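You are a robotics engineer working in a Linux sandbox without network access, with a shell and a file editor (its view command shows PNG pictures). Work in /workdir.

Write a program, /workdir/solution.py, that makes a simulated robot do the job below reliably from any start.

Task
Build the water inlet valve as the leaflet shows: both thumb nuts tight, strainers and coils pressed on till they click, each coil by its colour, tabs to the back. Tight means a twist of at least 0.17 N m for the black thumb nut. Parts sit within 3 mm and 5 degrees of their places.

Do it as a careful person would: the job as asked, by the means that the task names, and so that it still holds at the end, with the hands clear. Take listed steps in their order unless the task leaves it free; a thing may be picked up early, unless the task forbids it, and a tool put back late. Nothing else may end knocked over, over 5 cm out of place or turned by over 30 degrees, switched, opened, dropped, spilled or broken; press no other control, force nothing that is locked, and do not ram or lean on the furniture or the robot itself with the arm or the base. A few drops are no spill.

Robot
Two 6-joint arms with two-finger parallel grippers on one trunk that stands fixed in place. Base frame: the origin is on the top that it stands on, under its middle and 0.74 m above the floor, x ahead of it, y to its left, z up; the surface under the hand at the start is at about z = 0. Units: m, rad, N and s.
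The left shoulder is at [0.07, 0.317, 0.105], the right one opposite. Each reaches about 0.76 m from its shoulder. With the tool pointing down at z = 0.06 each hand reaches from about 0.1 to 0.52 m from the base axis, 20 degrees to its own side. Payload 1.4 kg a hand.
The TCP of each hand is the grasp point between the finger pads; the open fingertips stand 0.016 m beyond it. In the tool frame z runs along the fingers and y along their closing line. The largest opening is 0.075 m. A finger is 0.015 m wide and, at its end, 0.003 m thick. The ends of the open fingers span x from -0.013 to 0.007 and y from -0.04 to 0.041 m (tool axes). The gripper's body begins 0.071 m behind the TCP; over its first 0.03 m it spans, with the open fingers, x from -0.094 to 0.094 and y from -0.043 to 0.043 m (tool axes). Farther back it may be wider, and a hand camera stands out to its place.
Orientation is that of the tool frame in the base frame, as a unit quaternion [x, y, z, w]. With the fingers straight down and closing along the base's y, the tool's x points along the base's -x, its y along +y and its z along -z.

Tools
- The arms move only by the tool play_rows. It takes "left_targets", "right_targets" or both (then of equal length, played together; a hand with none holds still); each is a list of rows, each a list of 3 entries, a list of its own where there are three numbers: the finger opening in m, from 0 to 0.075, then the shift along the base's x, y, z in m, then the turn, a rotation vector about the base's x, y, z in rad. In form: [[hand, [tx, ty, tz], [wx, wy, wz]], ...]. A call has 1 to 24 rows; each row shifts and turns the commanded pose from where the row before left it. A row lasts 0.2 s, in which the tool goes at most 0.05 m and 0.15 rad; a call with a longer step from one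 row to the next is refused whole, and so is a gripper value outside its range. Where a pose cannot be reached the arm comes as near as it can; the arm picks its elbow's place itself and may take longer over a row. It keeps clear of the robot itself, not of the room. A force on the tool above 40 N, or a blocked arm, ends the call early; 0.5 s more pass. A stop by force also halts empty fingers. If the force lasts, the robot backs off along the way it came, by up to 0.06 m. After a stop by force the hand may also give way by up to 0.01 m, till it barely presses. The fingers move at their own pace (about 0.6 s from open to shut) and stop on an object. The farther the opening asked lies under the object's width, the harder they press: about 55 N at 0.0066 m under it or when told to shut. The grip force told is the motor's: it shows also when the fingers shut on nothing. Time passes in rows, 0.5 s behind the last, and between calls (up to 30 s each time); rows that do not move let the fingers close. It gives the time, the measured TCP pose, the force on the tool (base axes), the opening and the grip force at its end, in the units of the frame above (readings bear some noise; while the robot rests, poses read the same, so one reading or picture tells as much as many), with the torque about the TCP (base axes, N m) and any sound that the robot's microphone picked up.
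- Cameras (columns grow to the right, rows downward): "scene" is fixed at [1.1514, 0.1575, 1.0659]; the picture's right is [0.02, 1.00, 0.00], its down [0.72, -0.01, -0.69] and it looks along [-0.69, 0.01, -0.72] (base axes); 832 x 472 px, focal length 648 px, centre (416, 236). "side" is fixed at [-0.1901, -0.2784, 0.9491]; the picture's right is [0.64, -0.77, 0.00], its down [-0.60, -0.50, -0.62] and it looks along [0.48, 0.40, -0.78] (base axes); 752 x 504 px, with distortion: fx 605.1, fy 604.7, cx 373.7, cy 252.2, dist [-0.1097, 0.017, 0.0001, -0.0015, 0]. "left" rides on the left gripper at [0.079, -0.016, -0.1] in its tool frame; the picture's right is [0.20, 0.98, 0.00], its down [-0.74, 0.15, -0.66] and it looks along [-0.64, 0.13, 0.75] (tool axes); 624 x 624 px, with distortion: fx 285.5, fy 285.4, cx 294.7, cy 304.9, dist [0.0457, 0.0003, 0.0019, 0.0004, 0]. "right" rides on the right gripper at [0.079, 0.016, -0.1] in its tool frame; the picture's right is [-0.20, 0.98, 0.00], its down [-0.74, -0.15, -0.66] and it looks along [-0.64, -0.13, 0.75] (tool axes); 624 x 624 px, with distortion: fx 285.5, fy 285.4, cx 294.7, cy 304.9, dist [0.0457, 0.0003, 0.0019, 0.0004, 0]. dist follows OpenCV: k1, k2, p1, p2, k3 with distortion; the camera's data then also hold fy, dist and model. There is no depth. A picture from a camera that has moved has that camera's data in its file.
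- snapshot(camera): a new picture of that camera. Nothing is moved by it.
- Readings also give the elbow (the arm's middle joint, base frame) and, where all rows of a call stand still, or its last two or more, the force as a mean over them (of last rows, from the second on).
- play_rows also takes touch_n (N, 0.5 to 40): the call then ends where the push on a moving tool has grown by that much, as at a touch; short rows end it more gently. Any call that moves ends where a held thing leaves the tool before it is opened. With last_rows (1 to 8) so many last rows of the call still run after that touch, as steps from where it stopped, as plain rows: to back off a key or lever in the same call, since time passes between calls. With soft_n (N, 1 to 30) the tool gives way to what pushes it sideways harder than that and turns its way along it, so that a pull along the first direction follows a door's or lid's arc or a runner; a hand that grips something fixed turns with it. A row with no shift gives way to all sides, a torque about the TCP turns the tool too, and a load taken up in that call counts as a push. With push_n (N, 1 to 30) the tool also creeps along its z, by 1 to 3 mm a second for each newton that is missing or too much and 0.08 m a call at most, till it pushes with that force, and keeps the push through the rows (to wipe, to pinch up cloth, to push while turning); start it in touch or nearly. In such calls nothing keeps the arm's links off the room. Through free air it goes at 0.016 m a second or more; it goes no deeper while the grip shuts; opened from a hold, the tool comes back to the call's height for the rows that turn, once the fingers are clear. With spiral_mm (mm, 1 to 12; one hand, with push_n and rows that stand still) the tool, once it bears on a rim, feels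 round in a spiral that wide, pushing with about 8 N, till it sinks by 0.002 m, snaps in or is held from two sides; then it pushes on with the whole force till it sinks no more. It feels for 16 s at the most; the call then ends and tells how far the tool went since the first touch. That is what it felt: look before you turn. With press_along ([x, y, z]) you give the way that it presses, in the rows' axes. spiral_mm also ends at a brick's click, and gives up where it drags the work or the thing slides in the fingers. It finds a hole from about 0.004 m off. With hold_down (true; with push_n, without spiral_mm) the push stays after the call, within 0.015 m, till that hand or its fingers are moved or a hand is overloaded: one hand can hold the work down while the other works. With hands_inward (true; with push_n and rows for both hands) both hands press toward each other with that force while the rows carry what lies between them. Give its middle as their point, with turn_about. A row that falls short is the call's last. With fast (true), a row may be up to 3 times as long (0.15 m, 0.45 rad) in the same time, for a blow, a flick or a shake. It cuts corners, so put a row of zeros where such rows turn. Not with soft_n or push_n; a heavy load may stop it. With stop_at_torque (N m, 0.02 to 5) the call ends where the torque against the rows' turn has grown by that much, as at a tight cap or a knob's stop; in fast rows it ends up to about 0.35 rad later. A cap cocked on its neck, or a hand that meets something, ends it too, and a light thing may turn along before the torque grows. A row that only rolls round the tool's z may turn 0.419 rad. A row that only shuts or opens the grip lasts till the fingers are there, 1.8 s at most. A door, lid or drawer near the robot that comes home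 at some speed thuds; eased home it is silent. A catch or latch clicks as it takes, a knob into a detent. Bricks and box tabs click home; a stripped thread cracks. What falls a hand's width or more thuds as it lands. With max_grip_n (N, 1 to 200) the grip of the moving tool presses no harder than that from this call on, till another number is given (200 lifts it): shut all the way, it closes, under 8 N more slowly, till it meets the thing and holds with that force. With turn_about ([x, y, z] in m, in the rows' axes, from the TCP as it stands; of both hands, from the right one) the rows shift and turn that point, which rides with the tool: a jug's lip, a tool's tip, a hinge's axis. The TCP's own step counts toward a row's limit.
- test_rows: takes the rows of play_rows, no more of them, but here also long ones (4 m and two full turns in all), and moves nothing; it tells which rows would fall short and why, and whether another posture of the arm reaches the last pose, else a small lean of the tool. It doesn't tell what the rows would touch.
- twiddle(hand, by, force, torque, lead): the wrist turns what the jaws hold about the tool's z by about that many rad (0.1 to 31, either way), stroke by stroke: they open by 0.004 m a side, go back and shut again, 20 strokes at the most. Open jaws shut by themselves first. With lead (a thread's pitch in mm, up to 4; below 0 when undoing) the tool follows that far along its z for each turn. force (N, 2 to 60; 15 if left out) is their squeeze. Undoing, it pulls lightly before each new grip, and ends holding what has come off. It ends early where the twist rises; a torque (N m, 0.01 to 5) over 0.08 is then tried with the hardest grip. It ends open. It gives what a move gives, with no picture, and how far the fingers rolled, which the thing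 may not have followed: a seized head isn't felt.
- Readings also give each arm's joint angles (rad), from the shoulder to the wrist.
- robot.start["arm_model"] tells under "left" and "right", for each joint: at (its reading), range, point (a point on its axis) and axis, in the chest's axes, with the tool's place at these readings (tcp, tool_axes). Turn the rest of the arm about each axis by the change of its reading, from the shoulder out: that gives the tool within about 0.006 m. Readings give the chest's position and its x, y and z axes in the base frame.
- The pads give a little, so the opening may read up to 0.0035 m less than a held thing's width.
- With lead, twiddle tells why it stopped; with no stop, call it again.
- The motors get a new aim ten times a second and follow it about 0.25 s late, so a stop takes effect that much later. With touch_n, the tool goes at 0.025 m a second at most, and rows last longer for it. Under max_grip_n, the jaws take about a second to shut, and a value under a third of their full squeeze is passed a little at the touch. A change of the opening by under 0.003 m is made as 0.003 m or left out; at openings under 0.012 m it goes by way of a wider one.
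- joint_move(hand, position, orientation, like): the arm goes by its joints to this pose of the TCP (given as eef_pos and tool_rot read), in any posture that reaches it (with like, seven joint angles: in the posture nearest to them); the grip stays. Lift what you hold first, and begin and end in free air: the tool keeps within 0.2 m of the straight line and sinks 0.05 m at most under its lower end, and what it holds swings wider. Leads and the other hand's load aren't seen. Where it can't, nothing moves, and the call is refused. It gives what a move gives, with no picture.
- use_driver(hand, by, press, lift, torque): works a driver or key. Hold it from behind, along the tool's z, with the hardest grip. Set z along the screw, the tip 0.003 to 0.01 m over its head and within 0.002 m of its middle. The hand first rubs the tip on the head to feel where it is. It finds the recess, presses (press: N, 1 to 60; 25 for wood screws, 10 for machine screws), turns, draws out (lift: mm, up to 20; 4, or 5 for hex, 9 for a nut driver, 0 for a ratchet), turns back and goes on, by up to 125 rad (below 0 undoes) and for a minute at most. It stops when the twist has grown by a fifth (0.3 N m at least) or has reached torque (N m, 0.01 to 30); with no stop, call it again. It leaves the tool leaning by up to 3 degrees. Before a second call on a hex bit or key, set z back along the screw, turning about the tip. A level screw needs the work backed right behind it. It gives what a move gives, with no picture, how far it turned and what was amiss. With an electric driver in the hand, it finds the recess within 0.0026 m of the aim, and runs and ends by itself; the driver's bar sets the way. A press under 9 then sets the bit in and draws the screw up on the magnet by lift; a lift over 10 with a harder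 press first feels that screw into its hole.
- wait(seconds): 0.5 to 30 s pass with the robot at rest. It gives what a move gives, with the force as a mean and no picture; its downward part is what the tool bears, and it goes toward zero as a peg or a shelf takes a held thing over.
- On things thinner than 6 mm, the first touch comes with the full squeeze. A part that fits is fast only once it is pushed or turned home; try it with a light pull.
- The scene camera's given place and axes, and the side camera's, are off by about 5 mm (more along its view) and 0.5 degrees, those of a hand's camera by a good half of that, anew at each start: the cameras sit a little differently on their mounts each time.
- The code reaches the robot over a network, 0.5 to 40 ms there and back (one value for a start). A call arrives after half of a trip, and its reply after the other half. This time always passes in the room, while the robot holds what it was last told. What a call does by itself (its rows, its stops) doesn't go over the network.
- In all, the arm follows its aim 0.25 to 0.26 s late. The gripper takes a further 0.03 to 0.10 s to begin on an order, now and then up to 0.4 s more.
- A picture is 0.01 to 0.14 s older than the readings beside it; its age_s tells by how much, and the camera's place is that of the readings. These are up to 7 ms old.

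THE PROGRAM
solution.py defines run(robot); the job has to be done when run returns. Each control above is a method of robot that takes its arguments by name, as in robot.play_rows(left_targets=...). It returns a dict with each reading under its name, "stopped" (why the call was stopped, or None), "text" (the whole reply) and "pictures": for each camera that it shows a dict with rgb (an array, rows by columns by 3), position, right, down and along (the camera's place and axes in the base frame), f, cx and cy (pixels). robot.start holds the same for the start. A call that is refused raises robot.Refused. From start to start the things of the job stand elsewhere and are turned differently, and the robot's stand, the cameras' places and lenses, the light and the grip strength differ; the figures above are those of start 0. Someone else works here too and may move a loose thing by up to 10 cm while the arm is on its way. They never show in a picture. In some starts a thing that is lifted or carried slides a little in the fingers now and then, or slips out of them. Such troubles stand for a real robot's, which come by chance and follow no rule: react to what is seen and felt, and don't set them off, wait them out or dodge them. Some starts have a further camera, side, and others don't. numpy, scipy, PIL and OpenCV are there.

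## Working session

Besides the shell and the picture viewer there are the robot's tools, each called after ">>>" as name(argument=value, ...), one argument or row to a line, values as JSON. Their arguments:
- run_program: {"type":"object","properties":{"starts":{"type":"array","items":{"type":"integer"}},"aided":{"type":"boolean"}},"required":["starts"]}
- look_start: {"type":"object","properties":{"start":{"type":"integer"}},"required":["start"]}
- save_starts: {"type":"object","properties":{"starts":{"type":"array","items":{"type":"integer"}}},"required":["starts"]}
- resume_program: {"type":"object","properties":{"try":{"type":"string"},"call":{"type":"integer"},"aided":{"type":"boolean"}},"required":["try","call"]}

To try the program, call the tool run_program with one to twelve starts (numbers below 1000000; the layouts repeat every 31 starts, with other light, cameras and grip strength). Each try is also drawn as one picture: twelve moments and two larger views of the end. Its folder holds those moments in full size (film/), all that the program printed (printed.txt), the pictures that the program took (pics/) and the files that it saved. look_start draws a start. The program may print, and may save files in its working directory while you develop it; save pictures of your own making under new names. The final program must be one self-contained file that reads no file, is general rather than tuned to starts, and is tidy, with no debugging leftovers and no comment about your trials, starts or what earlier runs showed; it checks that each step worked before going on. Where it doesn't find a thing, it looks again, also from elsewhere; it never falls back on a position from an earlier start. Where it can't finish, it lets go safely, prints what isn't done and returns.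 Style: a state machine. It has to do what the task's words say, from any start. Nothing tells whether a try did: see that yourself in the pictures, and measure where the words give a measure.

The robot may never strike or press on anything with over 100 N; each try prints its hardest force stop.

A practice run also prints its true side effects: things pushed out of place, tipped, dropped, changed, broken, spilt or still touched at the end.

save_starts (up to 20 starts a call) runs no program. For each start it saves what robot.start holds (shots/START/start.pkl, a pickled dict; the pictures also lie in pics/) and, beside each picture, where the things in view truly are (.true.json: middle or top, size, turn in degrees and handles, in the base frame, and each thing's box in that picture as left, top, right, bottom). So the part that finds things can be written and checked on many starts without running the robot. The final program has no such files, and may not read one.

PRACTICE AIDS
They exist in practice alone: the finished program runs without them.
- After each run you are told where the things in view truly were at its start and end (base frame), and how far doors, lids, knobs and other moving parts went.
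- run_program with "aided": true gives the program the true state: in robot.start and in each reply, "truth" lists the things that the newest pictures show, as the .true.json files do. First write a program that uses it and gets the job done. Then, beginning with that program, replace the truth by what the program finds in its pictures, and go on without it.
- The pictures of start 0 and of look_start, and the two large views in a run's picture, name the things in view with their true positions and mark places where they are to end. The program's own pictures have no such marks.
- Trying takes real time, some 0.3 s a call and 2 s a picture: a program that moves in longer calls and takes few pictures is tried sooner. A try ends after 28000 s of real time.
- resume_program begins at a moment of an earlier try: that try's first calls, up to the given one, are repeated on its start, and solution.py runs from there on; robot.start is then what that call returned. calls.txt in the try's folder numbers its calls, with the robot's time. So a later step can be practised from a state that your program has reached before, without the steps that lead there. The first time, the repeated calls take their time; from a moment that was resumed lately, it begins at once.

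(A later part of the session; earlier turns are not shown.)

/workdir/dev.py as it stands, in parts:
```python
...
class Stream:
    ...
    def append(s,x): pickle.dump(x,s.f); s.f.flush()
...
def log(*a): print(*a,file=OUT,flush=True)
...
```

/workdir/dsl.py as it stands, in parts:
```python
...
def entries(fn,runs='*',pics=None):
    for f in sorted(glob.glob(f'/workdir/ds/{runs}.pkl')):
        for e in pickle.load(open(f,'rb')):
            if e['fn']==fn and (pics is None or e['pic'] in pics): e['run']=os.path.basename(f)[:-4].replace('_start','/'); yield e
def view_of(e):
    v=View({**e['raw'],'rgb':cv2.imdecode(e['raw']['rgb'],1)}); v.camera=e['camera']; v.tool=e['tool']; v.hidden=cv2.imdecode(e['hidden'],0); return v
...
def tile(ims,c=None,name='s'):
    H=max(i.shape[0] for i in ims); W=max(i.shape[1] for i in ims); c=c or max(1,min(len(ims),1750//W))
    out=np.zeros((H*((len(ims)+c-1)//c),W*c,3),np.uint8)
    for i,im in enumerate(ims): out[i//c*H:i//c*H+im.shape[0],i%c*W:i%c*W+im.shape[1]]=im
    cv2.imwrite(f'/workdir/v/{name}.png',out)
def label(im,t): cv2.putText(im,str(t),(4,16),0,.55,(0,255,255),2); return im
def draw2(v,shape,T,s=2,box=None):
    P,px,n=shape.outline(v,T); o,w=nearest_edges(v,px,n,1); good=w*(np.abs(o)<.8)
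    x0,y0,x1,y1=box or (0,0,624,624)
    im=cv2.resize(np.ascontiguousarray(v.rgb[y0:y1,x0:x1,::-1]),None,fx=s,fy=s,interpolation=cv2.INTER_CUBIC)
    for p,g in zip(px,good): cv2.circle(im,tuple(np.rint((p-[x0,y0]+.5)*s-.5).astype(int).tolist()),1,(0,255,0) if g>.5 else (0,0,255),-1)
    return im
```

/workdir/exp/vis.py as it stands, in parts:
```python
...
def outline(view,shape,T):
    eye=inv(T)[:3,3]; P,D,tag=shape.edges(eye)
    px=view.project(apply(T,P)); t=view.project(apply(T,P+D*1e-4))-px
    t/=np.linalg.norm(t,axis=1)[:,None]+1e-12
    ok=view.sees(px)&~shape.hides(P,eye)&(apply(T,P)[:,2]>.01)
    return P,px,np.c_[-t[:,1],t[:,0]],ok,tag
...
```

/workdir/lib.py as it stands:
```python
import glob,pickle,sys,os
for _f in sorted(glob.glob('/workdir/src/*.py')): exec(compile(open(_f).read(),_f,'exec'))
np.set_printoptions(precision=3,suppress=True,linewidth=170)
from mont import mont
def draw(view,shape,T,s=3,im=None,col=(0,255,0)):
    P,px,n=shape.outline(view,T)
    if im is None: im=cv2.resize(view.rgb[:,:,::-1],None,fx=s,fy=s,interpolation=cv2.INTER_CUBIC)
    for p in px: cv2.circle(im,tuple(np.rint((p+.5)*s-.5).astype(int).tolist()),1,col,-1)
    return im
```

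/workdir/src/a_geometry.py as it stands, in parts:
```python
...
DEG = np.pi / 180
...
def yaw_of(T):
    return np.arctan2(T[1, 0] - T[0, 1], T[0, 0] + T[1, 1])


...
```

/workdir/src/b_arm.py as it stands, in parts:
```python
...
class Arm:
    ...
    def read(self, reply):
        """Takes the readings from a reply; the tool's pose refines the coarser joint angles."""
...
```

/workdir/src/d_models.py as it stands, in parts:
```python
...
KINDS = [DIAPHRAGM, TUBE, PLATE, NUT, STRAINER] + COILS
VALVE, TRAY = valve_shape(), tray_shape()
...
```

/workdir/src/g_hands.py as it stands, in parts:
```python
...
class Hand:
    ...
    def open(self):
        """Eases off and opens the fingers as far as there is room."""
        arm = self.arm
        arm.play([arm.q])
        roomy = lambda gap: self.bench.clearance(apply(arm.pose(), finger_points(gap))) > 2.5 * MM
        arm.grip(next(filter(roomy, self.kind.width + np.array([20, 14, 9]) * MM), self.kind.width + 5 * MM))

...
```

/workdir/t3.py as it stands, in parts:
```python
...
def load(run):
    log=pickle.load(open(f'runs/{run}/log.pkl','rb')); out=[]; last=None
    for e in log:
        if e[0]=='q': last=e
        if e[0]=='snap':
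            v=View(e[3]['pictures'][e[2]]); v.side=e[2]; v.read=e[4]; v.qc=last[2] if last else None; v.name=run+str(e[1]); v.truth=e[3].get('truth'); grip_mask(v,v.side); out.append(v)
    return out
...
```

View /workdir/runs/024_start12/film.png

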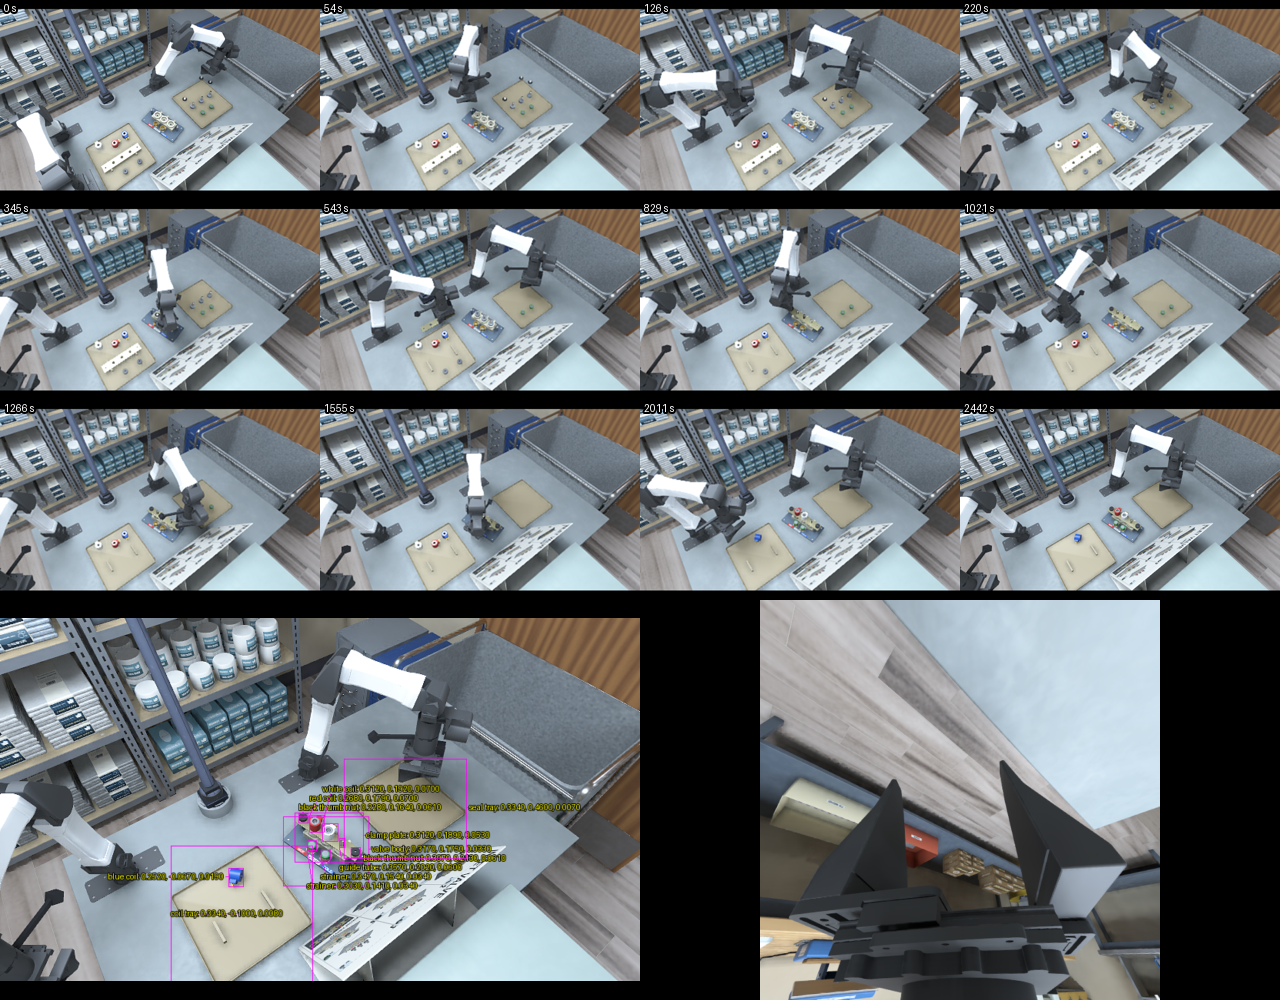

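```bash
cd /workdir; grep -v "fit#.*valve" runs/024_start19/log.txt | cut -c1-420 | sed -n '1,200p' | grep -v "settle True" | head -75; ls start0 shots/0
```

```text
   fit#0 other q=0.91 n=124 at [398.43 296.34 112.3 ] tilt 179.4 moved [ 1.43  2.54 -4.3 ] [ 0.19  0.08 -0.1 ]
   fit#0 other q=0.89 n=124 at [ 398.88 -291.65  122.47] tilt 178.8 moved [ 1.68  2.45 -1.73] [ 0.02  0.15 -0.09]
SURVEYED 21 21
CALIBRATED right [-0.   -0.73  0.29  0.86 -0.28 -1.92] [-0.   -0.   -1.15] [263.24 -44.93   0.  ]
CALIBRATED left [ 0.   -0.39 -0.13 -1.8   0.31  0.2 ] [-14.66   0.1    0.32] [277.7  -46.29   0.  ]
TRAYS [([318.0, 265.0], 90), ([315.0, -278.0], 92)]
PARTS [('strainer', [386.0, 278.0, 1.0], 0), ('thumb nut', [406.0, -215.0, 4.0], 0), ('blue coil', [243.0, -208.0, 4.0], -89), ('thumb nut', [408.0, -295.0, 3.0], 0), ('diaphragm', [248.0, 193.0, 3.0], 0), ('guide tube', [317.0, 192.0, 2.0], 0), ('guide tube', [315.0, 335.0, 2.0], 0), ('strainer', [387.0, 208.0, 1.0], 0), ('red coil', [244.0, -309.0, 4.0], 167), ('white coil', [224.0, -367.0, 2.0], 80), ('clamp plate
===== diaphragm at -46 mm call 137 t 223.1 wall 265 left part [247.76 192.82   3.49] heading 330 lean 0 cost 0.01 place (array([170.,  60.]), -30)
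   fit#32 diaphragm q=0.10 n=87 at [260.1  198.66   3.14] tilt 0.5 moved [-0.38 -0.33 -0.35] [-0.02  0.02  0.  ]
SETBACK in pick: the diaphragm is no longer where it was [call 140 pic 32] 
SURVEYED 34 2
PARTS [('diaphragm', [167.0, 318.0, 2.0], 0), ('diaphragm', [243.0, 283.0, 4.0], 0), ('strainer', [386.0, 278.0, 2.0], 0), ('strainer', [386.0, 207.0, 2.0], 0), ('guide tube', [317.0, 192.0, 2.0], 0), ('guide tube', [316.0, 333.0, 2.0], 0), ('guide tube', [316.0, 261.0, 2.0], 0), ('diaphragm', [251.0, 416.0, 1.0], 0)]
===== diaphragm at -46 mm call 159 t 255.1 wall 295 left part [242.63 283.22   3.7 ] heading 0 lean 0 cost 0.01 place (array([170.,  60.]), -45)
   fit#35 diaphragm q=0.91 n=90 at [242.83 283.63   2.67] tilt 0.9 moved [ 0.82  0.54 -1.04] [0.25 0.39 0.  ]
   fit#36 diaphragm q=0.85 n=82 at [243.02 283.03   2.65] tilt 1.0 moved [ 0.68  0.03 -0.02] [ 0.21 -0.03 -0.  ]
 TAKEN gap 0.0103 held [ 0.72  0.28 22.63] tilt 1.1
 HELD 37 [ 0.94  0.45 22.63] by [0.22 0.17 0.  ] [ 0.4   0.44 -0.01]
 LOWER short 2.0 F [0.  0.7 2.5]
===== diaphragm at -46 mm call 183 t 289.8 wall 332 right part [168.84  62.19   0.55] heading 120 lean 0 cost 0.00 place None
   fit#39 diaphragm q=0.89 n=90 at [172.26  63.39   2.8 ] tilt 0.8 moved [-0.61 -0.36  2.25] [0.21 0.81 0.  ]
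   fit#40 diaphragm q=0.89 n=87 at [170.02  63.82   2.97] tilt 1.4 moved [0.12 0.6  0.17] [ 0.58  0.37 -0.01]
   settle False calls=10 from [-0.56  0.25 -5.46] [-0.3  -0.18 -0.2 ] to [-0.1  -0.25 -0.91] [-0.31 -0.54 -0.13]
 TAKEN gap 0.0103 held [ 0.24  0.13 23.3 ] tilt 1.4
 HELD 41 [-0.74  0.02 23.31] by [-0.98 -0.11  0.01] [ 0.11 -0.23  0.  ]
 ALIGNED [ 0.66 -0.2   2.74] [ 0.25  0.21 -0.41] call 219
 RIM [ 0.96  0.16 -1.48]
 ENTER False [ 0.15 -0.85  5.28] F [ 0.   0.  -0.3]
 ALIGNED [ 0.53 -0.11  3.  ] [ 0.26  0.25 -0.35] call 246
 ENTER True [-1.01 -0.24 -4.98] F [-3.6 -2.4  1.6]
 BIAS diaphragm -0.51 0.49 0.54
 LOWER short -2.5 F [2.2 2.8 0.9]
 INSEAT 53 [0.33 0.09 0.2 ] [-1.11  0.47 -0.  ]
   truth diaphragm [-45.55  13.6   40.  ] yaw 59 tilt 0
===== diaphragm at +0 mm call 264 t 372.9 wall 444 left part [167.31 317.62   1.75] heading 90 lean 0 cost 2.05 place (array([170.,  60.]), -150)
   fit#54 diaphragm q=0.84 n=90 at [166.74 318.4   -0.89] tilt 0.6 moved [-0.75  1.41 -2.64] [-0.11  0.05 -0.  ]
   fit#55 diaphragm q=0.81 n=90 at [166.88 317.87  -0.7 ] tilt 0.6 moved [-0.04  0.07  0.18] [0.07 0.16 0.  ]
SETBACK in take: the fingers did not close on the diaphragm [call 279 pic 55] 
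SURVEYED 57 2
PARTS [('diaphragm', [175.0, 319.0, 2.0], 0), ('guide tube', [325.0, 265.0, 2.0], 0), ('diaphragm', [250.0, 417.0, 1.0], 0), ('guide tube', [322.0, 191.0, 2.0], 0), ('guide tube', [325.0, 334.0, 2.0], 0), ('thumb nut', [372.0, 210.0, 3.0], 0)]
SURVEYED 78 21
PARTS [('blue coil', [242.0, -209.0, 4.0], -89), ('thumb nut', [407.0, -297.0, 2.0], 0), ('thumb nut', [405.0, -218.0, 3.0], 0), ('red coil', [243.0, -308.0, 5.0], 168), ('guide tube', [327.0, 332.0, 1.0], 0), ('guide tube', [325.0, 266.0, 1.0], 0), ('diaphragm', [175.0, 317.0, 1.0], 0), ('guide tube', [323.0, 189.0, 2.0], 0), ('diaphragm', [253.0, 415.0, 1.0], 0), ('clamp plate', [341.0, -280.0, 13.0], 91), ('white 
===== diaphragm at +0 mm call 390 t 565.9 wall 655 left part [252.75 414.62   1.25] heading 90 lean 0 cost 0.14 place (array([170.,  60.]), -150)
   fit#79 diaphragm q=0.86 n=90 at [251.02 417.67  -0.99] tilt 0.4 moved [-0.18  1.38 -2.24] [0.15 0.14 0.  ]
   fit#80 diaphragm q=0.87 n=87 at [251.31 417.68  -1.22] tilt 0.7 moved [-0.34  0.5  -0.23] [ 0.35  0.02 -0.  ]
 TAKEN gap 0.0101 held [ 0.42  0.01 22.83] tilt 0.7
 HELD 81 [ 0.55  0.35 22.81] by [ 0.13  0.34 -0.03] [-0.05  0.24 -0.  ]
 LOWER short 2.0 F [-1.5  3.2  2.7]
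===== diaphragm at +0 mm call 415 t 603.9 wall 697 right part [168.78  61.56   0.49] heading 225 lean 0 cost 0.00 place None
   fit#83 diaphragm q=0.89 n=90 at [173.05  62.71   2.78] tilt 0.9 moved [-0.6  -0.76  2.29] [0.49 0.71 0.  ]
   fit#84 diaphragm q=0.87 n=86 at [170.02  63.62   2.71] tilt 1.5 moved [ 0.24  0.64 -0.07] [ 0.54  0.38 -0.  ]
 TAKEN gap 0.0103 held [-0.4   0.14 22.47] tilt 1.5
 HELD 85 [-0.42  0.05 22.49] by [-0.02 -0.09  0.01] [ 0.11 -0.03  0.  ]
 ALIGNED [0.34 0.06 3.17] [-0.04 -0.35  0.1 ] call 439
 RIM [ 0.91  0.15 -1.4 ]
 ENTER False [-0.6  -0.56  3.15] F [ 0.3 -0.1 -0.5]
 ALIGNED [0.57 0.1  2.63] [-0.05 -0.25  0.08] call 450
 ENTER True [-0.75 -0.02 -4.32] F [-1.  -1.9  0.2]
 BIAS diaphragm -0.49 0.53 0.52
 LOWER short -2.7 F [1.4 1.9 1.2]
 INSEAT 92 [ 0.38 -0.53  0.71] [-0.81 -0.27  0.  ]
   truth diaphragm [ 0.49 13.99 40.  ] yaw 149 tilt 0
SETBACK in choose: no diaphragm can be brought to its seat [call 459 pic 92] 
SURVEYED 111 19
PARTS [('blue coil', [242.0, -209.0, 4.0], -89), ('guide tube', [323.0, 190.0, 2.0], 0), ('thumb nut', [409.0, -297.0, 2.0], 0), ('thumb nut', [408.0, -217.0, 3.0], 0), ('clamp plate', [343.0, -279.0, 13.0], 91), ('red coil', [243.0, -309.0, 3.0], 168), ('guide tube', [325.0, 267.0, 1.0], 0), ('guide tube', [326.0, 337.0, 2.0], 0), ('diaphragm', [176.0, 316.0, 1.0], 0), ('strainer', [374.0, 205.0, -1.0], 0), ('white 
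SETBACK in choose: no diaphragm can be brought to its seat [call 545 pic 111] 
SURVEYED 130 19
PARTS [('blue coil', [244.0, -210.0, 5.0], -89), ('thumb nut', [408.0, -219.0, 2.0], 0), ('thumb nut', [406.0, -301.0, 3.0], 0), ('red coil', [243.0, -309.0, 3.0], 168), ('guide tube', [323.0, 190.0, 2.0], 0), ('guide tube', [325.0, 267.0, 2.0], 0), ('guide tube', [326.0, 336.0, 2.0], 0), ('clamp plate', [341.0, -281.0, 13.0], 91), ('diaphragm', [175.0, 314.0, 1.0], 0), ('strainer', [371.0, 201.0, 1.0], 0), ('white c
SETBACK in choose: no diaphragm can be brought to its seat [call 632 pic 130] 
SURVEYED 149 19
PARTS [('thumb nut', [408.0, -218.0, 3.0], 0), ('blue coil', [242.0, -209.0, 4.0], -89), ('diaphragm', [176.0, 317.0, 1.0], 0), ('thumb nut', [408.0, -300.0, 3.0], 0), ('red coil', [243.0, -309.0, 3.0], 168), ('guide tube', [325.0, 266.0, 2.0], 0), ('guide tube', [323.0, 190.0, 2.0], 0), ('guide tube', [326.0, 335.0, 2.0], 0), ('clamp plate', [341.0, -281.0, 14.0], 91), ('white coil', [217.0, -371.0, 4.0], 81), ('str
SETBACK in choose: no diaphragm can be brought to its seat [call 722 pic 149] 
SURVEYED 167 18
PARTS [('blue coil', [242.0, -209.0, 4.0], -89), ('thumb nut', [407.0, -215.0, 3.0], 0), ('thumb nut', [407.0, -297.0, 3.0], 0), ('red coil', [244.0, -306.0, 2.0], 168), ('guide tube', [326.0, 334.0, 2.0], 0), ('guide tube', [325.0, 266.0, 2.0], 0), ('guide tube', [323.0, 192.0, 1.0], 0), ('white coil', [222.0, -369.0, 6.0], 80), ('clamp plate', [345.0, -284.0, 16.0], 91), ('diaphragm', [175.0, 314.0, 1.0], 0), ('str
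SETBACK in choose: no diaphragm can be brought to its seat [call 804 pic 167] 
SURVEYED 186 19
shots/0:
pics
start.pkl

start0:
pics
```

```bash
cd /workdir; python - <<'EOF'
import cv2,numpy as np
a=cv2.imread('runs/024_start12/film.png'); b=cv2.imread('runs/024_start19/film.png')
x=cv2.resize(a[850:905,205:270],None,fx=8,fy=8,interpolation=cv2.INTER_CUBIC)
y=cv2.resize(b[640:900,180:560],None,fx=2.6,fy=2.6,interpolation=cv2.INTER_CUBIC)
z=cv2.resize(b[200:400,0:1280],None,fx=1.18,fy=1.18,interpolation=cv2.INTER_CUBIC)
o=np.zeros((y.shape[0]+z.shape[0],max(x.shape[1]+y.shape[1],z.shape[1]),3),np.uint8); o[:x.shape[0],:x.shape[1]]=x; o[:y.shape[0],x.shape[1]:x.shape[1]+y.shape[1]]=y; o[y.shape[0]:,:z.shape[1]]=z
cv2.imwrite('v/s.png',o)
EOF
sed -n '262,285p' runs/024_start19/calls.txt; grep -n -A12 "diaphragm at +0 mm call 264" runs/024_start19/log.txt | cut -c1-200; grep -h BIAS runs/024*/log.txt | sort | awk '{n[$2]++; a[$2]+=$3; aa[$2]+=$3*$3; b[$2]+=$4; bb[$2]+=$4*$4} END{for(k in n) printf "%s n=%d along %.2f sd %.2f across %.2f sd %.2f\n",k,n[k],a[k]/n[k],sqrt(aa[k]/n[k]-(a[k]/n[k])^2),b[k]/n[k],sqrt(bb[k]/n[k]-(b[k]/n[k])^2)}'
```

```text
262 373.0 s test_rows
263 373.3 s test_rows
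264 373.4 s test_rows
265 374.2 s joint_move
266 378.9 s play_rows
267 378.9 s snapshot
268 380.5 s play_rows
269 382.4 s play_rows
270 382.4 s snapshot
271 383.6 s play_rows
272 384.7 s play_rows
273 385.9 s play_rows
274 391.4 s play_rows
275 393.3 s play_rows
276 394.4 s play_rows
277 395.6 s play_rows
278 401.1 s play_rows
279 402.2 s play_rows
280 402.9 s play_rows
281 404.1 s play_rows
282 404.8 s joint_move
283 407.1 s play_rows
284 407.3 s test_rows
285 407.3 s test_rows
86:===== diaphragm at +0 mm call 264 t 372.9 wall 444 left part [167.31 317.62   1.75] heading 90 lean 0 cost 2.05 place (array([170.,  60.]), -150)
87-   fit#54 diaphragm q=0.84 n=90 at [166.74 318.4   -0.89] tilt 0.6 moved [-0.75  1.41 -2.64] [-0.11  0.05 -0.  ]
88-   fit#55 diaphragm q=0.81 n=90 at [166.88 317.87  -0.7 ] tilt 0.6 moved [-0.04  0.07  0.18] [0.07 0.16 0.  ]
89-   settle True calls=3 from [ 1.2  -0.38 -3.15] [ 0.16 -0.49  0.06] to [-0.04 -0.19  0.11] [-0.07  0.63  0.06]
90-   settle True calls=2 from [ 1.8  -0.17  1.76] [-0.15  0.16 -0.01] to [-0.14  0.16 -0.63] [ 0.07  0.57 -0.07]
91-SETBACK in take: the fingers did not close on the diaphragm [call 279 pic 55] 
92-SURVEYED 57 2
93-PARTS [('diaphragm', [175.0, 319.0, 2.0], 0), ('guide tube', [325.0, 265.0, 2.0], 0), ('diaphragm', [250.0, 417.0, 1.0], 0), ('guide tube', [322.0, 191.0, 2.0], 0), ('guide tube', [325.0, 334.0, 2.
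94-SURVEYED 78 21
95-PARTS [('blue coil', [242.0, -209.0, 4.0], -89), ('thumb nut', [407.0, -297.0, 2.0], 0), ('thumb nut', [405.0, -218.0, 3.0], 0), ('red coil', [243.0, -308.0, 5.0], 168), ('guide tube', [327.0, 332.
96-===== diaphragm at +0 mm call 390 t 565.9 wall 655 left part [252.75 414.62   1.25] heading 90 lean 0 cost 0.14 place (array([170.,  60.]), -150)
97-   fit#79 diaphragm q=0.86 n=90 at [251.02 417.67  -0.99] tilt 0.4 moved [-0.18  1.38 -2.24] [0.15 0.14 0.  ]
98-   fit#80 diaphragm q=0.87 n=87 at [251.31 417.68  -1.22] tilt 0.7 moved [-0.34  0.5  -0.23] [ 0.35  0.02 -0.  ]
strainer n=16 along -0.09 sd 0.26 across 0.11 sd 0.26
nut n=14 along -0.30 sd 0.39 across 0.07 sd 0.28
plate n=14 along -0.11 sd 0.41 across 0.40 sd 0.23
tube n=21 along -0.21 sd 0.22 across 0.24 sd 0.49
diaphragm n=23 along -0.23 sd 0.36 across 0.16 sd 0.62
coil n=20 along -0.27 sd 0.45 across 0.09 sd 0.41
```

View /workdir/v/s.png

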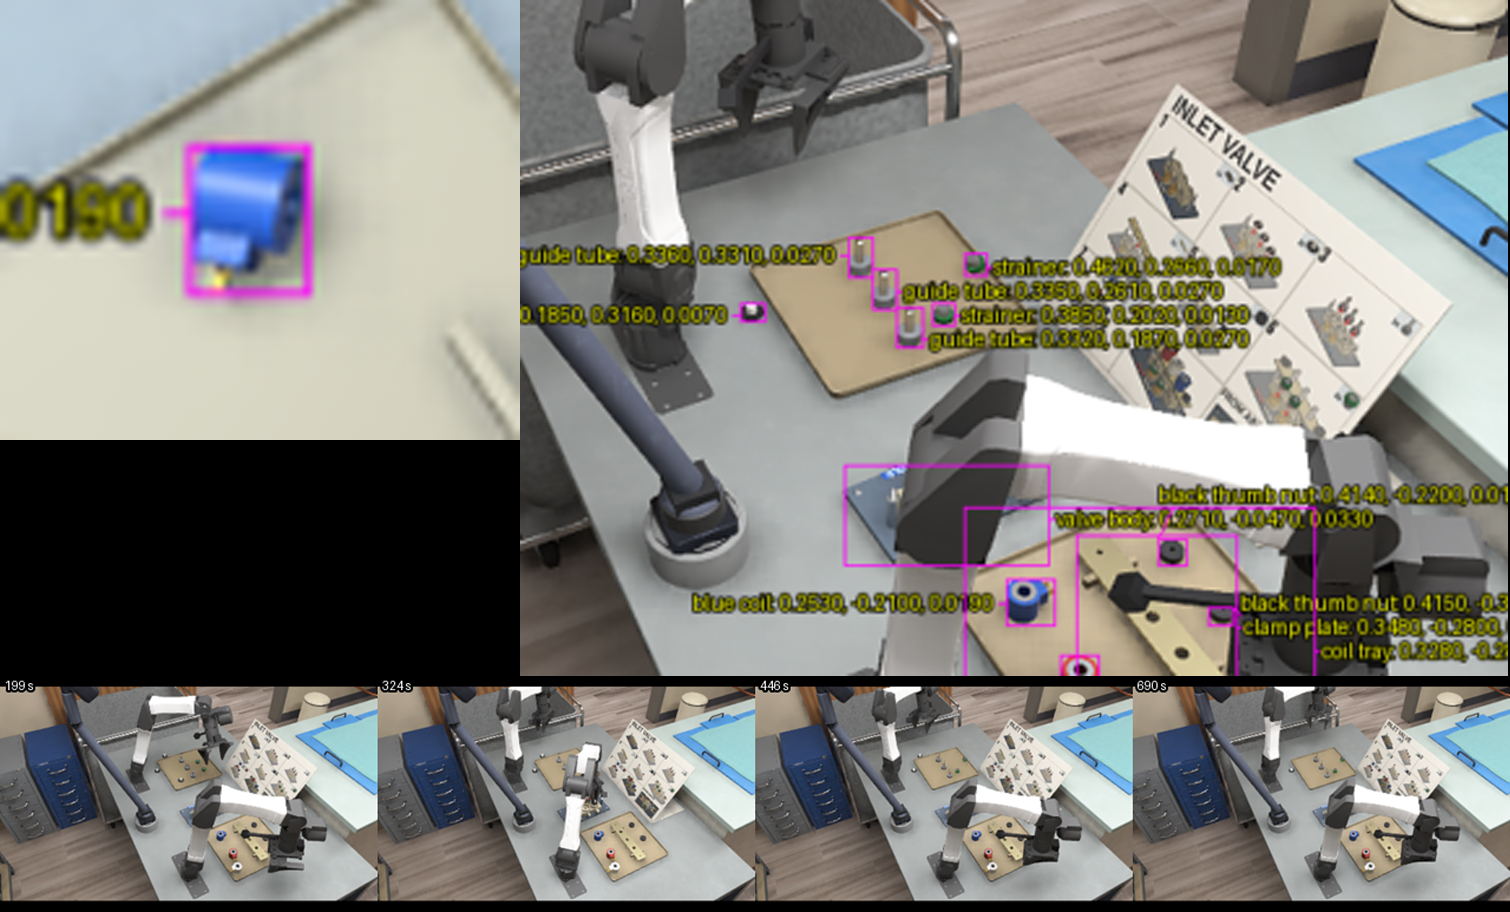

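```bash
cd /workdir; for s in 7 8 12; do grep -B9 -A14 "SETBACK in check" runs/024_start$s/log.txt | grep -E "LIMIT|REGRIP|INSEAT|SETBACK|=====|TAKEN|BEAR|truth" | cut -c1-140; echo; done; sed -n '/strainer at -23 mm call/,/strainer at +23/p' runs/024_start12/log.txt | grep -v "fit#.*valve\|settle" | cut -c1-150 | awk '/BEAR/{n++; if(n%3) next} {print}' | head -60; python - <<'EOF'
import glob,re,collections
st=collections.defaultdict(list)
for f in sorted(glob.glob('/workdir/runs/024*/log.txt')):
    n=0
    for l in open(f):
        if l.startswith('====='): k=l.split(' at ')[0].split()[-1]
        if l.startswith(' ENTER False'): n+=1
        if l.startswith(' ENTER True'): st[k].append(n); n=0
for k,v in st.items(): print(k,v)
EOF
```

```text
 BEAR 3 True z 58.6 F [-0.5 -1.2  6. ]
 LIMIT 0.60
 LIMIT 0.60
 INSEAT 120 [-0.1   0.69  6.4 ] [-0.83  1.83 -0.01]
   truth black thumb nut [88.65 14.42 66.  ] yaw -15 tilt 0
SETBACK in check: the thumb nut at +88 mm is not home [call 734 pic 120] 
 INSEAT 121 [-0.11  0.3   5.25] [-0.81  1.75 -0.01]
   truth black thumb nut [88.65 14.42 66.  ] yaw -15 tilt 0
 INSEAT 122 [0.5  0.38 5.91] [-0.69 -1.5   0.01]
   truth black thumb nut [88.65 14.42 66.  ] yaw -15 tilt 0
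===== thumb nut at +88 mm call 747 t 1084.3 wall 1763 left part [331.21 245.63  60.91] heading 315 lean 0 cost 0.02 place None
 TAKEN gap 0.0238 held [-0.44  0.12 19.84] tilt 0.7
 LIMIT -1.60
 LIMIT 1.60
 REGRIP 0.0235 z 61.0
 BEAR 2 True z 56.6 F [-0.5  0.4  4.4]

 BEAR 3 True z 59.5 F [2.1 1.4 8.1]
 LIMIT -1.23
 LIMIT -1.23
 INSEAT 118 [0.09 0.85 6.45] [-1.92 -0.1   0.01]
   truth black thumb nut [88.16 14.69 66.  ] yaw 200 tilt 0
SETBACK in check: the thumb nut at +88 mm is not home [call 718 pic 118] 
 INSEAT 119 [0.28 0.95 6.24] [-1.48 -1.05 -0.05]
   truth black thumb nut [88.16 14.69 66.  ] yaw 200 tilt 0
 INSEAT 120 [0.   0.67 5.22] [0.8  0.02 0.  ]
   truth black thumb nut [88.16 14.69 66.  ] yaw 200 tilt 0
===== thumb nut at +88 mm call 731 t 1087.5 wall 1660 right part [ 197.45 -134.13   60.22] heading 195 lean 0 cost 0.01 place None
 TAKEN gap 0.0238 held [ 0.29 -0.04 20.51] tilt 0.3
 LIMIT -1.60
 LIMIT 1.60
 REGRIP 0.0238 z 60.0
 BEAR 2 True z 55.0 F [0.  1.2 6.1]

 BEAR 3 True z 58.4 F [ 0.2 -0.7  5.9]
 LIMIT 0.51
 LIMIT 0.51
 INSEAT 102 [ 0.04 -0.1   4.6 ] [-0.85 -0.73 -0.03]
   truth black thumb nut [-88.58  13.96  66.  ] yaw -29 tilt 0
SETBACK in check: the thumb nut at -88 mm is not home [call 505 pic 102] 
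 INSEAT 103 [-0.22  0.28  4.98] [0.3  0.71 0.  ]
   truth black thumb nut [-88.58  13.96  66.  ] yaw -29 tilt 0
 INSEAT 104 [0.08 0.65 5.22] [ 1.99 -1.01 -0.07]
   truth black thumb nut [-88.58  13.96  66.  ] yaw -29 tilt 0
===== thumb nut at -88 mm call 518 t 698.0 wall 961 left part [205.63 161.68  60.22] heading 270 lean 0 cost 0.06 place None
 TAKEN gap 0.0238 held [-0.15  0.16 20.76] tilt 1.7
 LIMIT -1.60
 LIMIT 1.60
 REGRIP 0.0238 z 60.7
 BEAR 2 True z 55.1 F [-0.2 -0.1  4.6]

===== strainer at -23 mm call 852 t 1340.1 wall 2299 left part [373.22 402.18   2.45] heading 15 lean 0 cost 0.00 place None
   fit#122 strainer q=0.83 n=80 at [373.41 400.69   2.6 ] tilt 0.4 moved [0.01 0.29 0.15] [ 0.15 -0.06  0.  ]
   fit#123 strainer q=0.76 n=80 at [373.17 401.75   2.21] tilt 0.5 moved [ 0.19  0.18 -0.39] [0.25 0.15 0.  ]
 TAKEN gap 0.0234 held [-0.29  0.03 28.24] tilt 0.5
 HELD 124 [-0.24  0.59 27.91] by [ 0.06  0.56 -0.33] [-0.29  0.01 -0.  ]
 ALIGNED [ 0.53 -0.01  2.5 ] [-0.22  0.25  0.27] call 876
 ENTER True [-0.33  0.07 -4.54] F [-1.9  0.9  1.3]
 BIAS strainer 0.15 0.00 0.51
 LOWER short -0.7 F [-1.   0.9  1.2]
 BEAR 12 True z 22.3 F [-0.9 -1.  12.3]
 BEAR 21 True z 20.1 F [-0.6 -0.4 21.2]
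 BEAR 30 True z 16.0 F [-1.3  0.6 26.5]
 BEAR 39 True z 14.3 F [-0.4 -2.1 35.1]
SETBACK in press: the strainer at -23 mm does not click [call 892 pic 127] 
 HELD 128 [-0.1   0.57 28.14] by [ 0.13 -0.03  0.24] [ 0.09  0.95 -0.01]
 ALIGNED [ 1.13 -0.38  1.72] [-0.55  0.17  0.01] call 906
 ENTER True [-0.29 -0.48 -5.06] F [-1.6  1.2 -0.1]
 BIAS strainer 0.33 -0.18 0.53
 LOWER short -0.8 F [ 1.6 -1.1  1.8]
 BEAR 9 True z 22.2 F [-0.1  0.1 10.8]
 BEAR 18 True z 20.4 F [ 1.1 -0.7 20. ]
 BEAR 27 True z 18.0 F [-1.4  1.5 26.2]
 BEAR 36 True z 14.5 F [-0.4 -0.6 32.8]
 BEAR 0 True z 22.6 F [0.1 0.5 3.8]
SETBACK in press: the strainer at -23 mm does not click [call 923 pic 132] 
 HELD 133 [ 0.04  0.6  28.12] by [ 0.15  0.03 -0.03] [-0.18  0.68 -0.  ]
 LOWER short 0.2 F [-1.1  3.3  0.1]
===== strainer at -23 mm call 939 t 1453.9 wall 2545 left part [130.99 -17.07  -1.33] heading 15 lean 0 cost 0.01 place None
   fit#135 strainer q=0.61 n=80 at [129.22 -17.27  -0.79] tilt 0.4 moved [-0.31  0.54  0.54] [ 0.31 -0.26 -0.  ]
   fit#136 strainer q=0.57 n=80 at [129.13 -17.19  -0.81] tilt 0.5 moved [-0.09  0.08 -0.02] [0.15 0.24 0.  ]
 TAKEN gap 0.023 held [ 0.47  0.23 29.1 ] tilt 0.5
 HELD 137 [ 0.22  0.61 29.12] by [-0.25  0.38  0.02] [-0.07  0.49 -0.01]
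 ALIGNED [ 0.46 -0.24  2.16] [-0.15  0.02 -0.24] call 964
 ENTER True [-0.49 -0.33 -4.08] F [-1.2  1.9  1.6]
 BIAS strainer 0.07 -0.24 0.53
 LOWER short -0.5 F [ 0.7 -0.7  1.2]
 BEAR 12 True z 21.9 F [-0.1 -0.8 13.9]
   [971 t=1496.6] play_rows {} None ['heard: snap']
 INSEAT 142 [-0.26  0.64  0.06] [ 0.9   0.26 -0.  ]
   truth strainer [-22.83 -28.82  34.  ] yaw -194 tilt 0
===== strainer at +23 mm call 979 t 1502.7 wall 2632 left part [374.62 473.16   3.16] heading 30 lean 0 cost 0.01 place None
diaphragm [0, 1, 1, 0, 0, 0, 0, 0, 0, 0, 0, 0, 1, 1, 1, 0, 1, 1, 0, 0, 0, 0, 0]
tube [0, 0, 0, 0, 0, 1, 0, 0, 1, 0, 0, 0, 0, 0, 0, 0, 0, 0, 0, 0, 0]
plate [0, 0, 0, 0, 0, 0, 0, 0, 0, 0, 0, 0, 0, 0]
nut [0, 0, 0, 0, 1, 1, 0, 0, 0, 0, 0, 0, 0, 0]
strainer [0, 0, 0, 0, 0, 0, 0, 0, 0, 0, 0, 0, 0, 0, 0, 0]
coil [0, 0, 0, 0, 0, 0, 0, 0, 0, 0, 0, 0, 0, 0, 0, 0, 0, 0, 0, 0]
```

```bash
cd /workdir; for s in 13 17 26; do grep -B5 -A4 "SETBACK in \(pick\|take\)" runs/024_start$s/log.txt | grep -v "truth\|INSEAT\|LOWER" | cut -c1-330; echo; done
```

```text
 BEAR 3 True z 37.0 F [ 2.  -0.4  6.4]
===== guide tube at +0 mm call 267 t 388.2 wall 472 left part [323.77 458.26   3.55] heading 30 lean 0 cost 0.01 place None
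   fit#60 guide tube q=0.03 n=112 at [338.93 457.08   3.78] tilt 0.7 moved [ 0.37 -1.16  0.23] [0.04 0.02 0.  ]
SETBACK in pick: the guide tube is no longer where it was [call 271 pic 60] 
SURVEYED 62 2
PARTS [('strainer', [395.0, 473.0, 4.0], 0), ('strainer', [394.0, 402.0, 4.0], 0), ('guide tube', [344.0, 381.0, 3.0], 0), ('guide tube', [324.0, 527.0, 4.0], 0)]
===== guide tube at +0 mm call 285 t 412.4 wall 496 left part [344.23 380.77   3.11] heading 15 lean 0 cost 0.01 place None
   fit#63 guide tube q=0.70 n=119 at [343.99 380.57   3.98] tilt 0.7 moved [-0.24 -0.2   0.87] [0.16 0.65 0.  ]

===== diaphragm at +0 mm call 169 t 260.1 wall 318 left part [175.61 195.2    6.1 ] heading 0 lean -0.46 cost 2.60 place (array([170.,  20.]), 15)
   fit#37 diaphragm q=0.88 n=77 at [173.08 192.56   7.98] tilt 1.7 moved [-0.05  0.16  1.88] [0.19 0.92 0.01]
   fit#38 diaphragm q=0.88 n=76 at [173.25 192.28   7.72] tilt 1.9 moved [ 0.08  0.22 -0.26] [ 0.71 -0.17 -0.02]
   settle False calls=10 from [ 2.33 -2.6  -5.07] [-0.57 -0.85  0.08] to [ 0.45 -0.44 -3.53] [-0.74 -0.7  -0.8 ]
   settle False calls=10 from [ 0.45 -0.44 -3.53] [-0.74 -0.7  -0.8 ] to [ 0.54 -0.67 -2.18] [ 0.01 -0.1  -0.21]
SETBACK in take: the fingers did not get round the diaphragm [call 195 pic 38] 
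SURVEYED 40 2
PARTS [('diaphragm', [175.0, 194.0, 5.0], 0), ('diaphragm', [176.0, 266.0, 5.0], 0), ('guide tube', [282.0, 142.0, 4.0], 0), ('strainer', [352.0, 157.0, 4.0], 0), ('guide tube', [281.0, 210.0, 5.0], 0), ('guide tube', [281.0, 284.0, 4.0], 0), ('strainer', [351.0, 227.0, 3.0], 0)]
===== diaphragm at +0 mm call 216 t 316.3 wall 410 left part [175.34 194.02   5.37] heading 0 lean -0.46 cost 5.79 place (array([170.,  20.]), 15)
   fit#41 diaphragm q=0.82 n=78 at [172.95 192.44   7.53] tilt 0.6 moved [-0.29 -0.03  2.16] [-0.03  0.17  0.  ]
--
 HELD 54 [-6.39  0.02 24.02] by [ 0.15 -0.2   0.07] [0.09 0.56 0.03]
   settle True calls=0 from [ 0.2  -1.93 -1.75] [ 0.15 -0.3  -0.29] to [ 0.2  -1.93 -1.75] [ 0.15 -0.3  -0.29]
===== diaphragm at +46 mm call 317 t 456.2 wall 592 right part [169.94  22.31   3.68] heading 210 lean 0 cost 0.01 place None
   fit#56 diaphragm q=0.02 n=75 at [163.96  41.35   4.11] tilt 0.0 moved [-2.32  1.18  0.43] [-0.01 -0.01 -0.  ]
SETBACK in pick: the diaphragm is no longer where it was [call 321 pic 56] 
SURVEYED 60 4
PARTS [('guide tube', [282.0, 143.0, 5.0], 0), ('diaphragm', [103.0, 84.0, 3.0], 0), ('thumb nut', [368.0, -284.0, 3.0], 0), ('guide tube', [280.0, 199.0, 5.0], 0), ('strainer', [353.0, 157.0, 4.0], 0), ('red coil', [208.0, -346.0, 1.0], -79)]
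===== diaphragm at +46 mm call 350 t 506.9 wall 643 right part [102.55  83.72   2.56] heading 90 lean 0 cost 0.02 place None
   fit#61 diaphragm q=0.86 n=90 at [100.61  81.5    5.5 ] tilt 1.1 moved [-0.61 -1.27  2.94] [-0.14  0.91  0.01]
--
 BEAR 3 True z 35.8 F [-0.4 -0.1  5.9]
===== guide tube at +46 mm call 508 t 703.0 wall 894 left part [280.53 283.58   4.27] heading 0 lean 0 cost 0.02 place (array([170.,  20.]), -105)
   fit#91 guide tube q=0.20 n=119 at [276.   274.28   1.62] tilt 0.6 moved [ 1.63  0.2  -2.65] [-0.48 -0.12  0.01]
SETBACK in pick: the guide tube is no longer where it was [call 511 pic 91] 
SURVEYED 93 2
PARTS [('strainer', [350.0, 224.0, 2.0], 0), ('strainer', [350.0, 153.0, 3.0], 0), ('guide tube', [278.0, 267.0, 3.0], 0)]
===== guide tube at +46 mm call 529 t 729.4 wall 921 left part [277.85 267.46   3.41] heading 315 lean 0 cost 0.07 place (array([170.,  20.]), 15)
   fit#94 guide tube q=0.86 n=120 at [278.64 266.98   3.6 ] tilt 1.1 moved [-0.27  0.22  0.19] [ 0.25  0.1  -0.  ]

===== diaphragm at +46 mm call 290 t 382.6 wall 470 left part [139.38 369.91   2.07] heading 105 lean 0 cost 1.12 place (array([170.,  40.]), 180)
   [292 t=389.6] play_rows {} stopped in row 18 (left hand): the arm was blocked (arm near the robot's body); the commanded pose is now the measured one ['stops so far: 1', "stopped in row 18 (left hand): the arm was blocked (arm near the robot's body); the commanded pose is now the measured one"]
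SETBACK in pick: the left arm was stopped on its way [call 292 pic 52] 
   [293 t=390.3] play_rows {} None ['stops so far: 1']
   [294 t=391.3] play_rows {} None ['stops so far: 1']
   [295 t=392.0] joint_move {'hand': 'left', 'position': [0.15363401782107827, 0.38895439505577545, 0.09655655843249791], 'orientation': [0.7862631160604553, -0.6175730105435819, -0.019458972984986025, -0.0039035037350268406], 'like': [-0.9662985310373842, -0.46756661535357186, 0.0, 2.288686292252877, 1.3102638217047697, 1.60915
   [296 t=394.3] play_rows {} None ['stops so far: 1']
```

```bash
cd /workdir; ls shots/0/pics; python - <<'EOF'
import json,glob
names={}
for s in range(31):
    for f in glob.glob(f'/workdir/shots/{s}/pics/*.true.json'):
        d=json.load(open(f)); d=d if isinstance(d,list) else d.get('things',d)
        for a in d: names.setdefault(a['name'],{})[s]=a
for n,v in names.items(): print(n,len(v),list(v.values())[0])
EOF
grep -A1 "===== diaphragm at +46" runs/024_start26/log.txt | cut -c1-200; cat x5.py | head -30
```

```text
000_left.json
000_left.png
000_left.true.json
000_right.json
000_right.png
000_right.true.json
000_scene.json
000_scene.png
000_scene.true.json
000_side.json
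000_side.png
000_side.true.json
valve body 31 {'name': 'valve body', 'centre': [0.334, 0.183, 0.033], 'size': [0.22, 0.108, 0.065], 'yaw': -162.0, 'tilt': 0, 'foot_top_z': [0.0, 0.065], 'box': [-35, 294, 36, 363]}
diaphragm 31 {'name': 'diaphragm', 'centre': [0.256, 0.39, 0.011], 'size': [0.029, 0.029, 0.014], 'yaw': -90.0, 'tilt': 0, 'foot_top_z': [0.004, 0.018], 'box': [98, 247, 135, 277]}
guide tube 31 {'name': 'guide tube', 'centre': [0.326, 0.39, 0.027], 'size': [0.029, 0.029, 0.046], 'yaw': -90.0, 'tilt': 0, 'foot_top_z': [0.004, 0.05], 'box': [109, 305, 131, 322]}
clamp plate 31 {'name': 'clamp plate', 'centre': [0.349, -0.1, 0.018], 'size': [0.204, 0.038, 0.004], 'yaw': -89.0, 'tilt': 0, 'foot_top_z': [0.016, 0.02]}
black thumb nut 31 {'name': 'black thumb nut', 'centre': [0.416, -0.119, 0.011], 'size': [0.025, 0.025, 0.013], 'yaw': -89.0, 'tilt': 0, 'foot_top_z': [0.004, 0.017]}
strainer 31 {'name': 'strainer', 'centre': [0.396, 0.405, 0.013], 'size': [0.025, 0.025, 0.018], 'yaw': -90.0, 'tilt': 0, 'foot_top_z': [0.004, 0.022]}
red coil 31 {'name': 'red coil', 'centre': [0.254, -0.103, 0.019], 'size': [0.032, 0.039, 0.029], 'yaw': -89.0, 'tilt': 0, 'foot_top_z': [0.004, 0.033]}
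white coil 31 {'name': 'white coil', 'centre': [0.262, -0.185, 0.019], 'size': [0.032, 0.039, 0.029], 'yaw': -142.0, 'tilt': 0, 'foot_top_z': [0.004, 0.033]}
blue coil 31 {'name': 'blue coil', 'centre': [0.253, -0.031, 0.019], 'size': [0.032, 0.039, 0.029], 'yaw': -89.0, 'tilt': 0, 'foot_top_z': [0.004, 0.033]}
seal tray 12 {'name': 'seal tray', 'centre': [0.334, 0.46, 0.007], 'size': [0.26, 0.27, 0.014], 'yaw': -90.0, 'tilt': 0, 'foot_top_z': [0.0, 0.014], 'box': [7, 182, 349, 418]}
valve leaflet 3 {'name': 'valve leaflet', 'centre': [0.587, 0.201, 0.133], 'size': [0.42, 0.193, 0.265], 'yaw': -91.0, 'tilt': 0, 'foot_top_z': [0.0, 0.265], 'box': [-53, 234, 386, 654]}
coil tray 16 {'name': 'coil tray', 'centre': [0.284, -0.35, 0.008], 'size': [0.26, 0.27, 0.016], 'yaw': -90.0, 'tilt': 0, 'foot_top_z': [0.0, 0.016]}
===== diaphragm at +46 mm call 290 t 382.6 wall 470 left part [139.38 369.91   2.07] heading 105 lean 0 cost 1.12 place (array([170.,  40.]), 180)
   [292 t=389.6] play_rows {} stopped in row 18 (left hand): the arm was blocked (arm near the robot's body); the commanded pose is now the measured one ['stops so far: 1', "stopped in row 18 (left ha
--
===== diaphragm at +46 mm call 406 t 418.3 wall 522 left part [137.73 370.77   2.54] heading 0 lean -0.23 cost 2.62 place (array([170.,  40.]), 180)
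   [407 t=425.7] joint_move {'hand': 'left', 'position': [0.2847031616107827, 0.45988528662765754, 0.15148148153885319], 'orientation': [-0.28698123634929346, 0.9556864259492386, 0.03703372104832088, 
--
===== diaphragm at +46 mm call 432 t 467.8 wall 570 right part [170.82  43.51   3.02] heading 255 lean 0 cost 0.00 place None
   [433 t=468.8] joint_move {'hand': 'right', 'position': [0.27267389600988196, -0.44657714015515937, 0.15366506292748885], 'orientation': [0.30101505147782764, 0.9533545727897291, -0.0109767544411040
def experiment(R):
    j=Job(R); s=j.wake
    while s!=j.pick: s=s()
    b=j.bench; h=j.hand; a=h.arm
    for k in range(4):
        try: h.approach(j.part); break
        except Setback: j.recover(); j.choose(); h=j.hand; a=h.arm
    _grip=a.grip; a.grip=lambda o,**k:_grip(o,max_grip_n=8)
    h.take(j.part); a.grip=_grip; b.parts.remove(j.part)
    turn=j.fittings[h.grasp.heading][1]; seat=j.seat
    h.carry(b.valve@seat.pose(turn,.052),.1)
    for F in (8,16,200):
        a.grip(0.,max_grip_n=F); a.play([a.aim]*3); h.grip_gap=a.gap
        a.rise(.02); h.look_in_hand(b.picture(a),4); log('FORCE',F,a.gap,h.held[:3,3]*1e3,'pic',NPIC[0]); a.line(b.valve@seat.pose(turn,.05)@inv(h.held),still=2)
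        for t in range(5):
            m=h.align(seat.pose(turn,.043))
            if h.enter(m): a.anchor(); a.rise(.011,.2)
```

```bash
cd /workdir; cat > t66.py <<'EOF'
exec(open('/workdir/dsl.py').read())
e=next(entries('find_parts'))
print([(np.round(T[:2,3]*1e3),round(yaw_of(T)/DEG)) for T in e['trays']]); print([(KINDS[k].name,np.round(T[:3,3]*1e3)) for k,T in e['result']])
ims=[]; tr={}
for ve in e['views']:
    v=view_of(ve)
    for a in ve['truth']: tr[a['name'],tuple(a['centre'])]=a['yaw']
    for T in e['trays']:
        if len(TRAY.outline(v,T)[0])>40: ims.append(label(draw2(v,TRAY,T,1.3),ve['pic']))
print(tr); tile(ims[:1]+ims[-1:],2)
EOF
python t66.py
```

```text
Traceback (most recent call last):
  File "/workdir/t66.py", line 2, in <module>
    e=next(entries('find_parts'))
StopIteration
```

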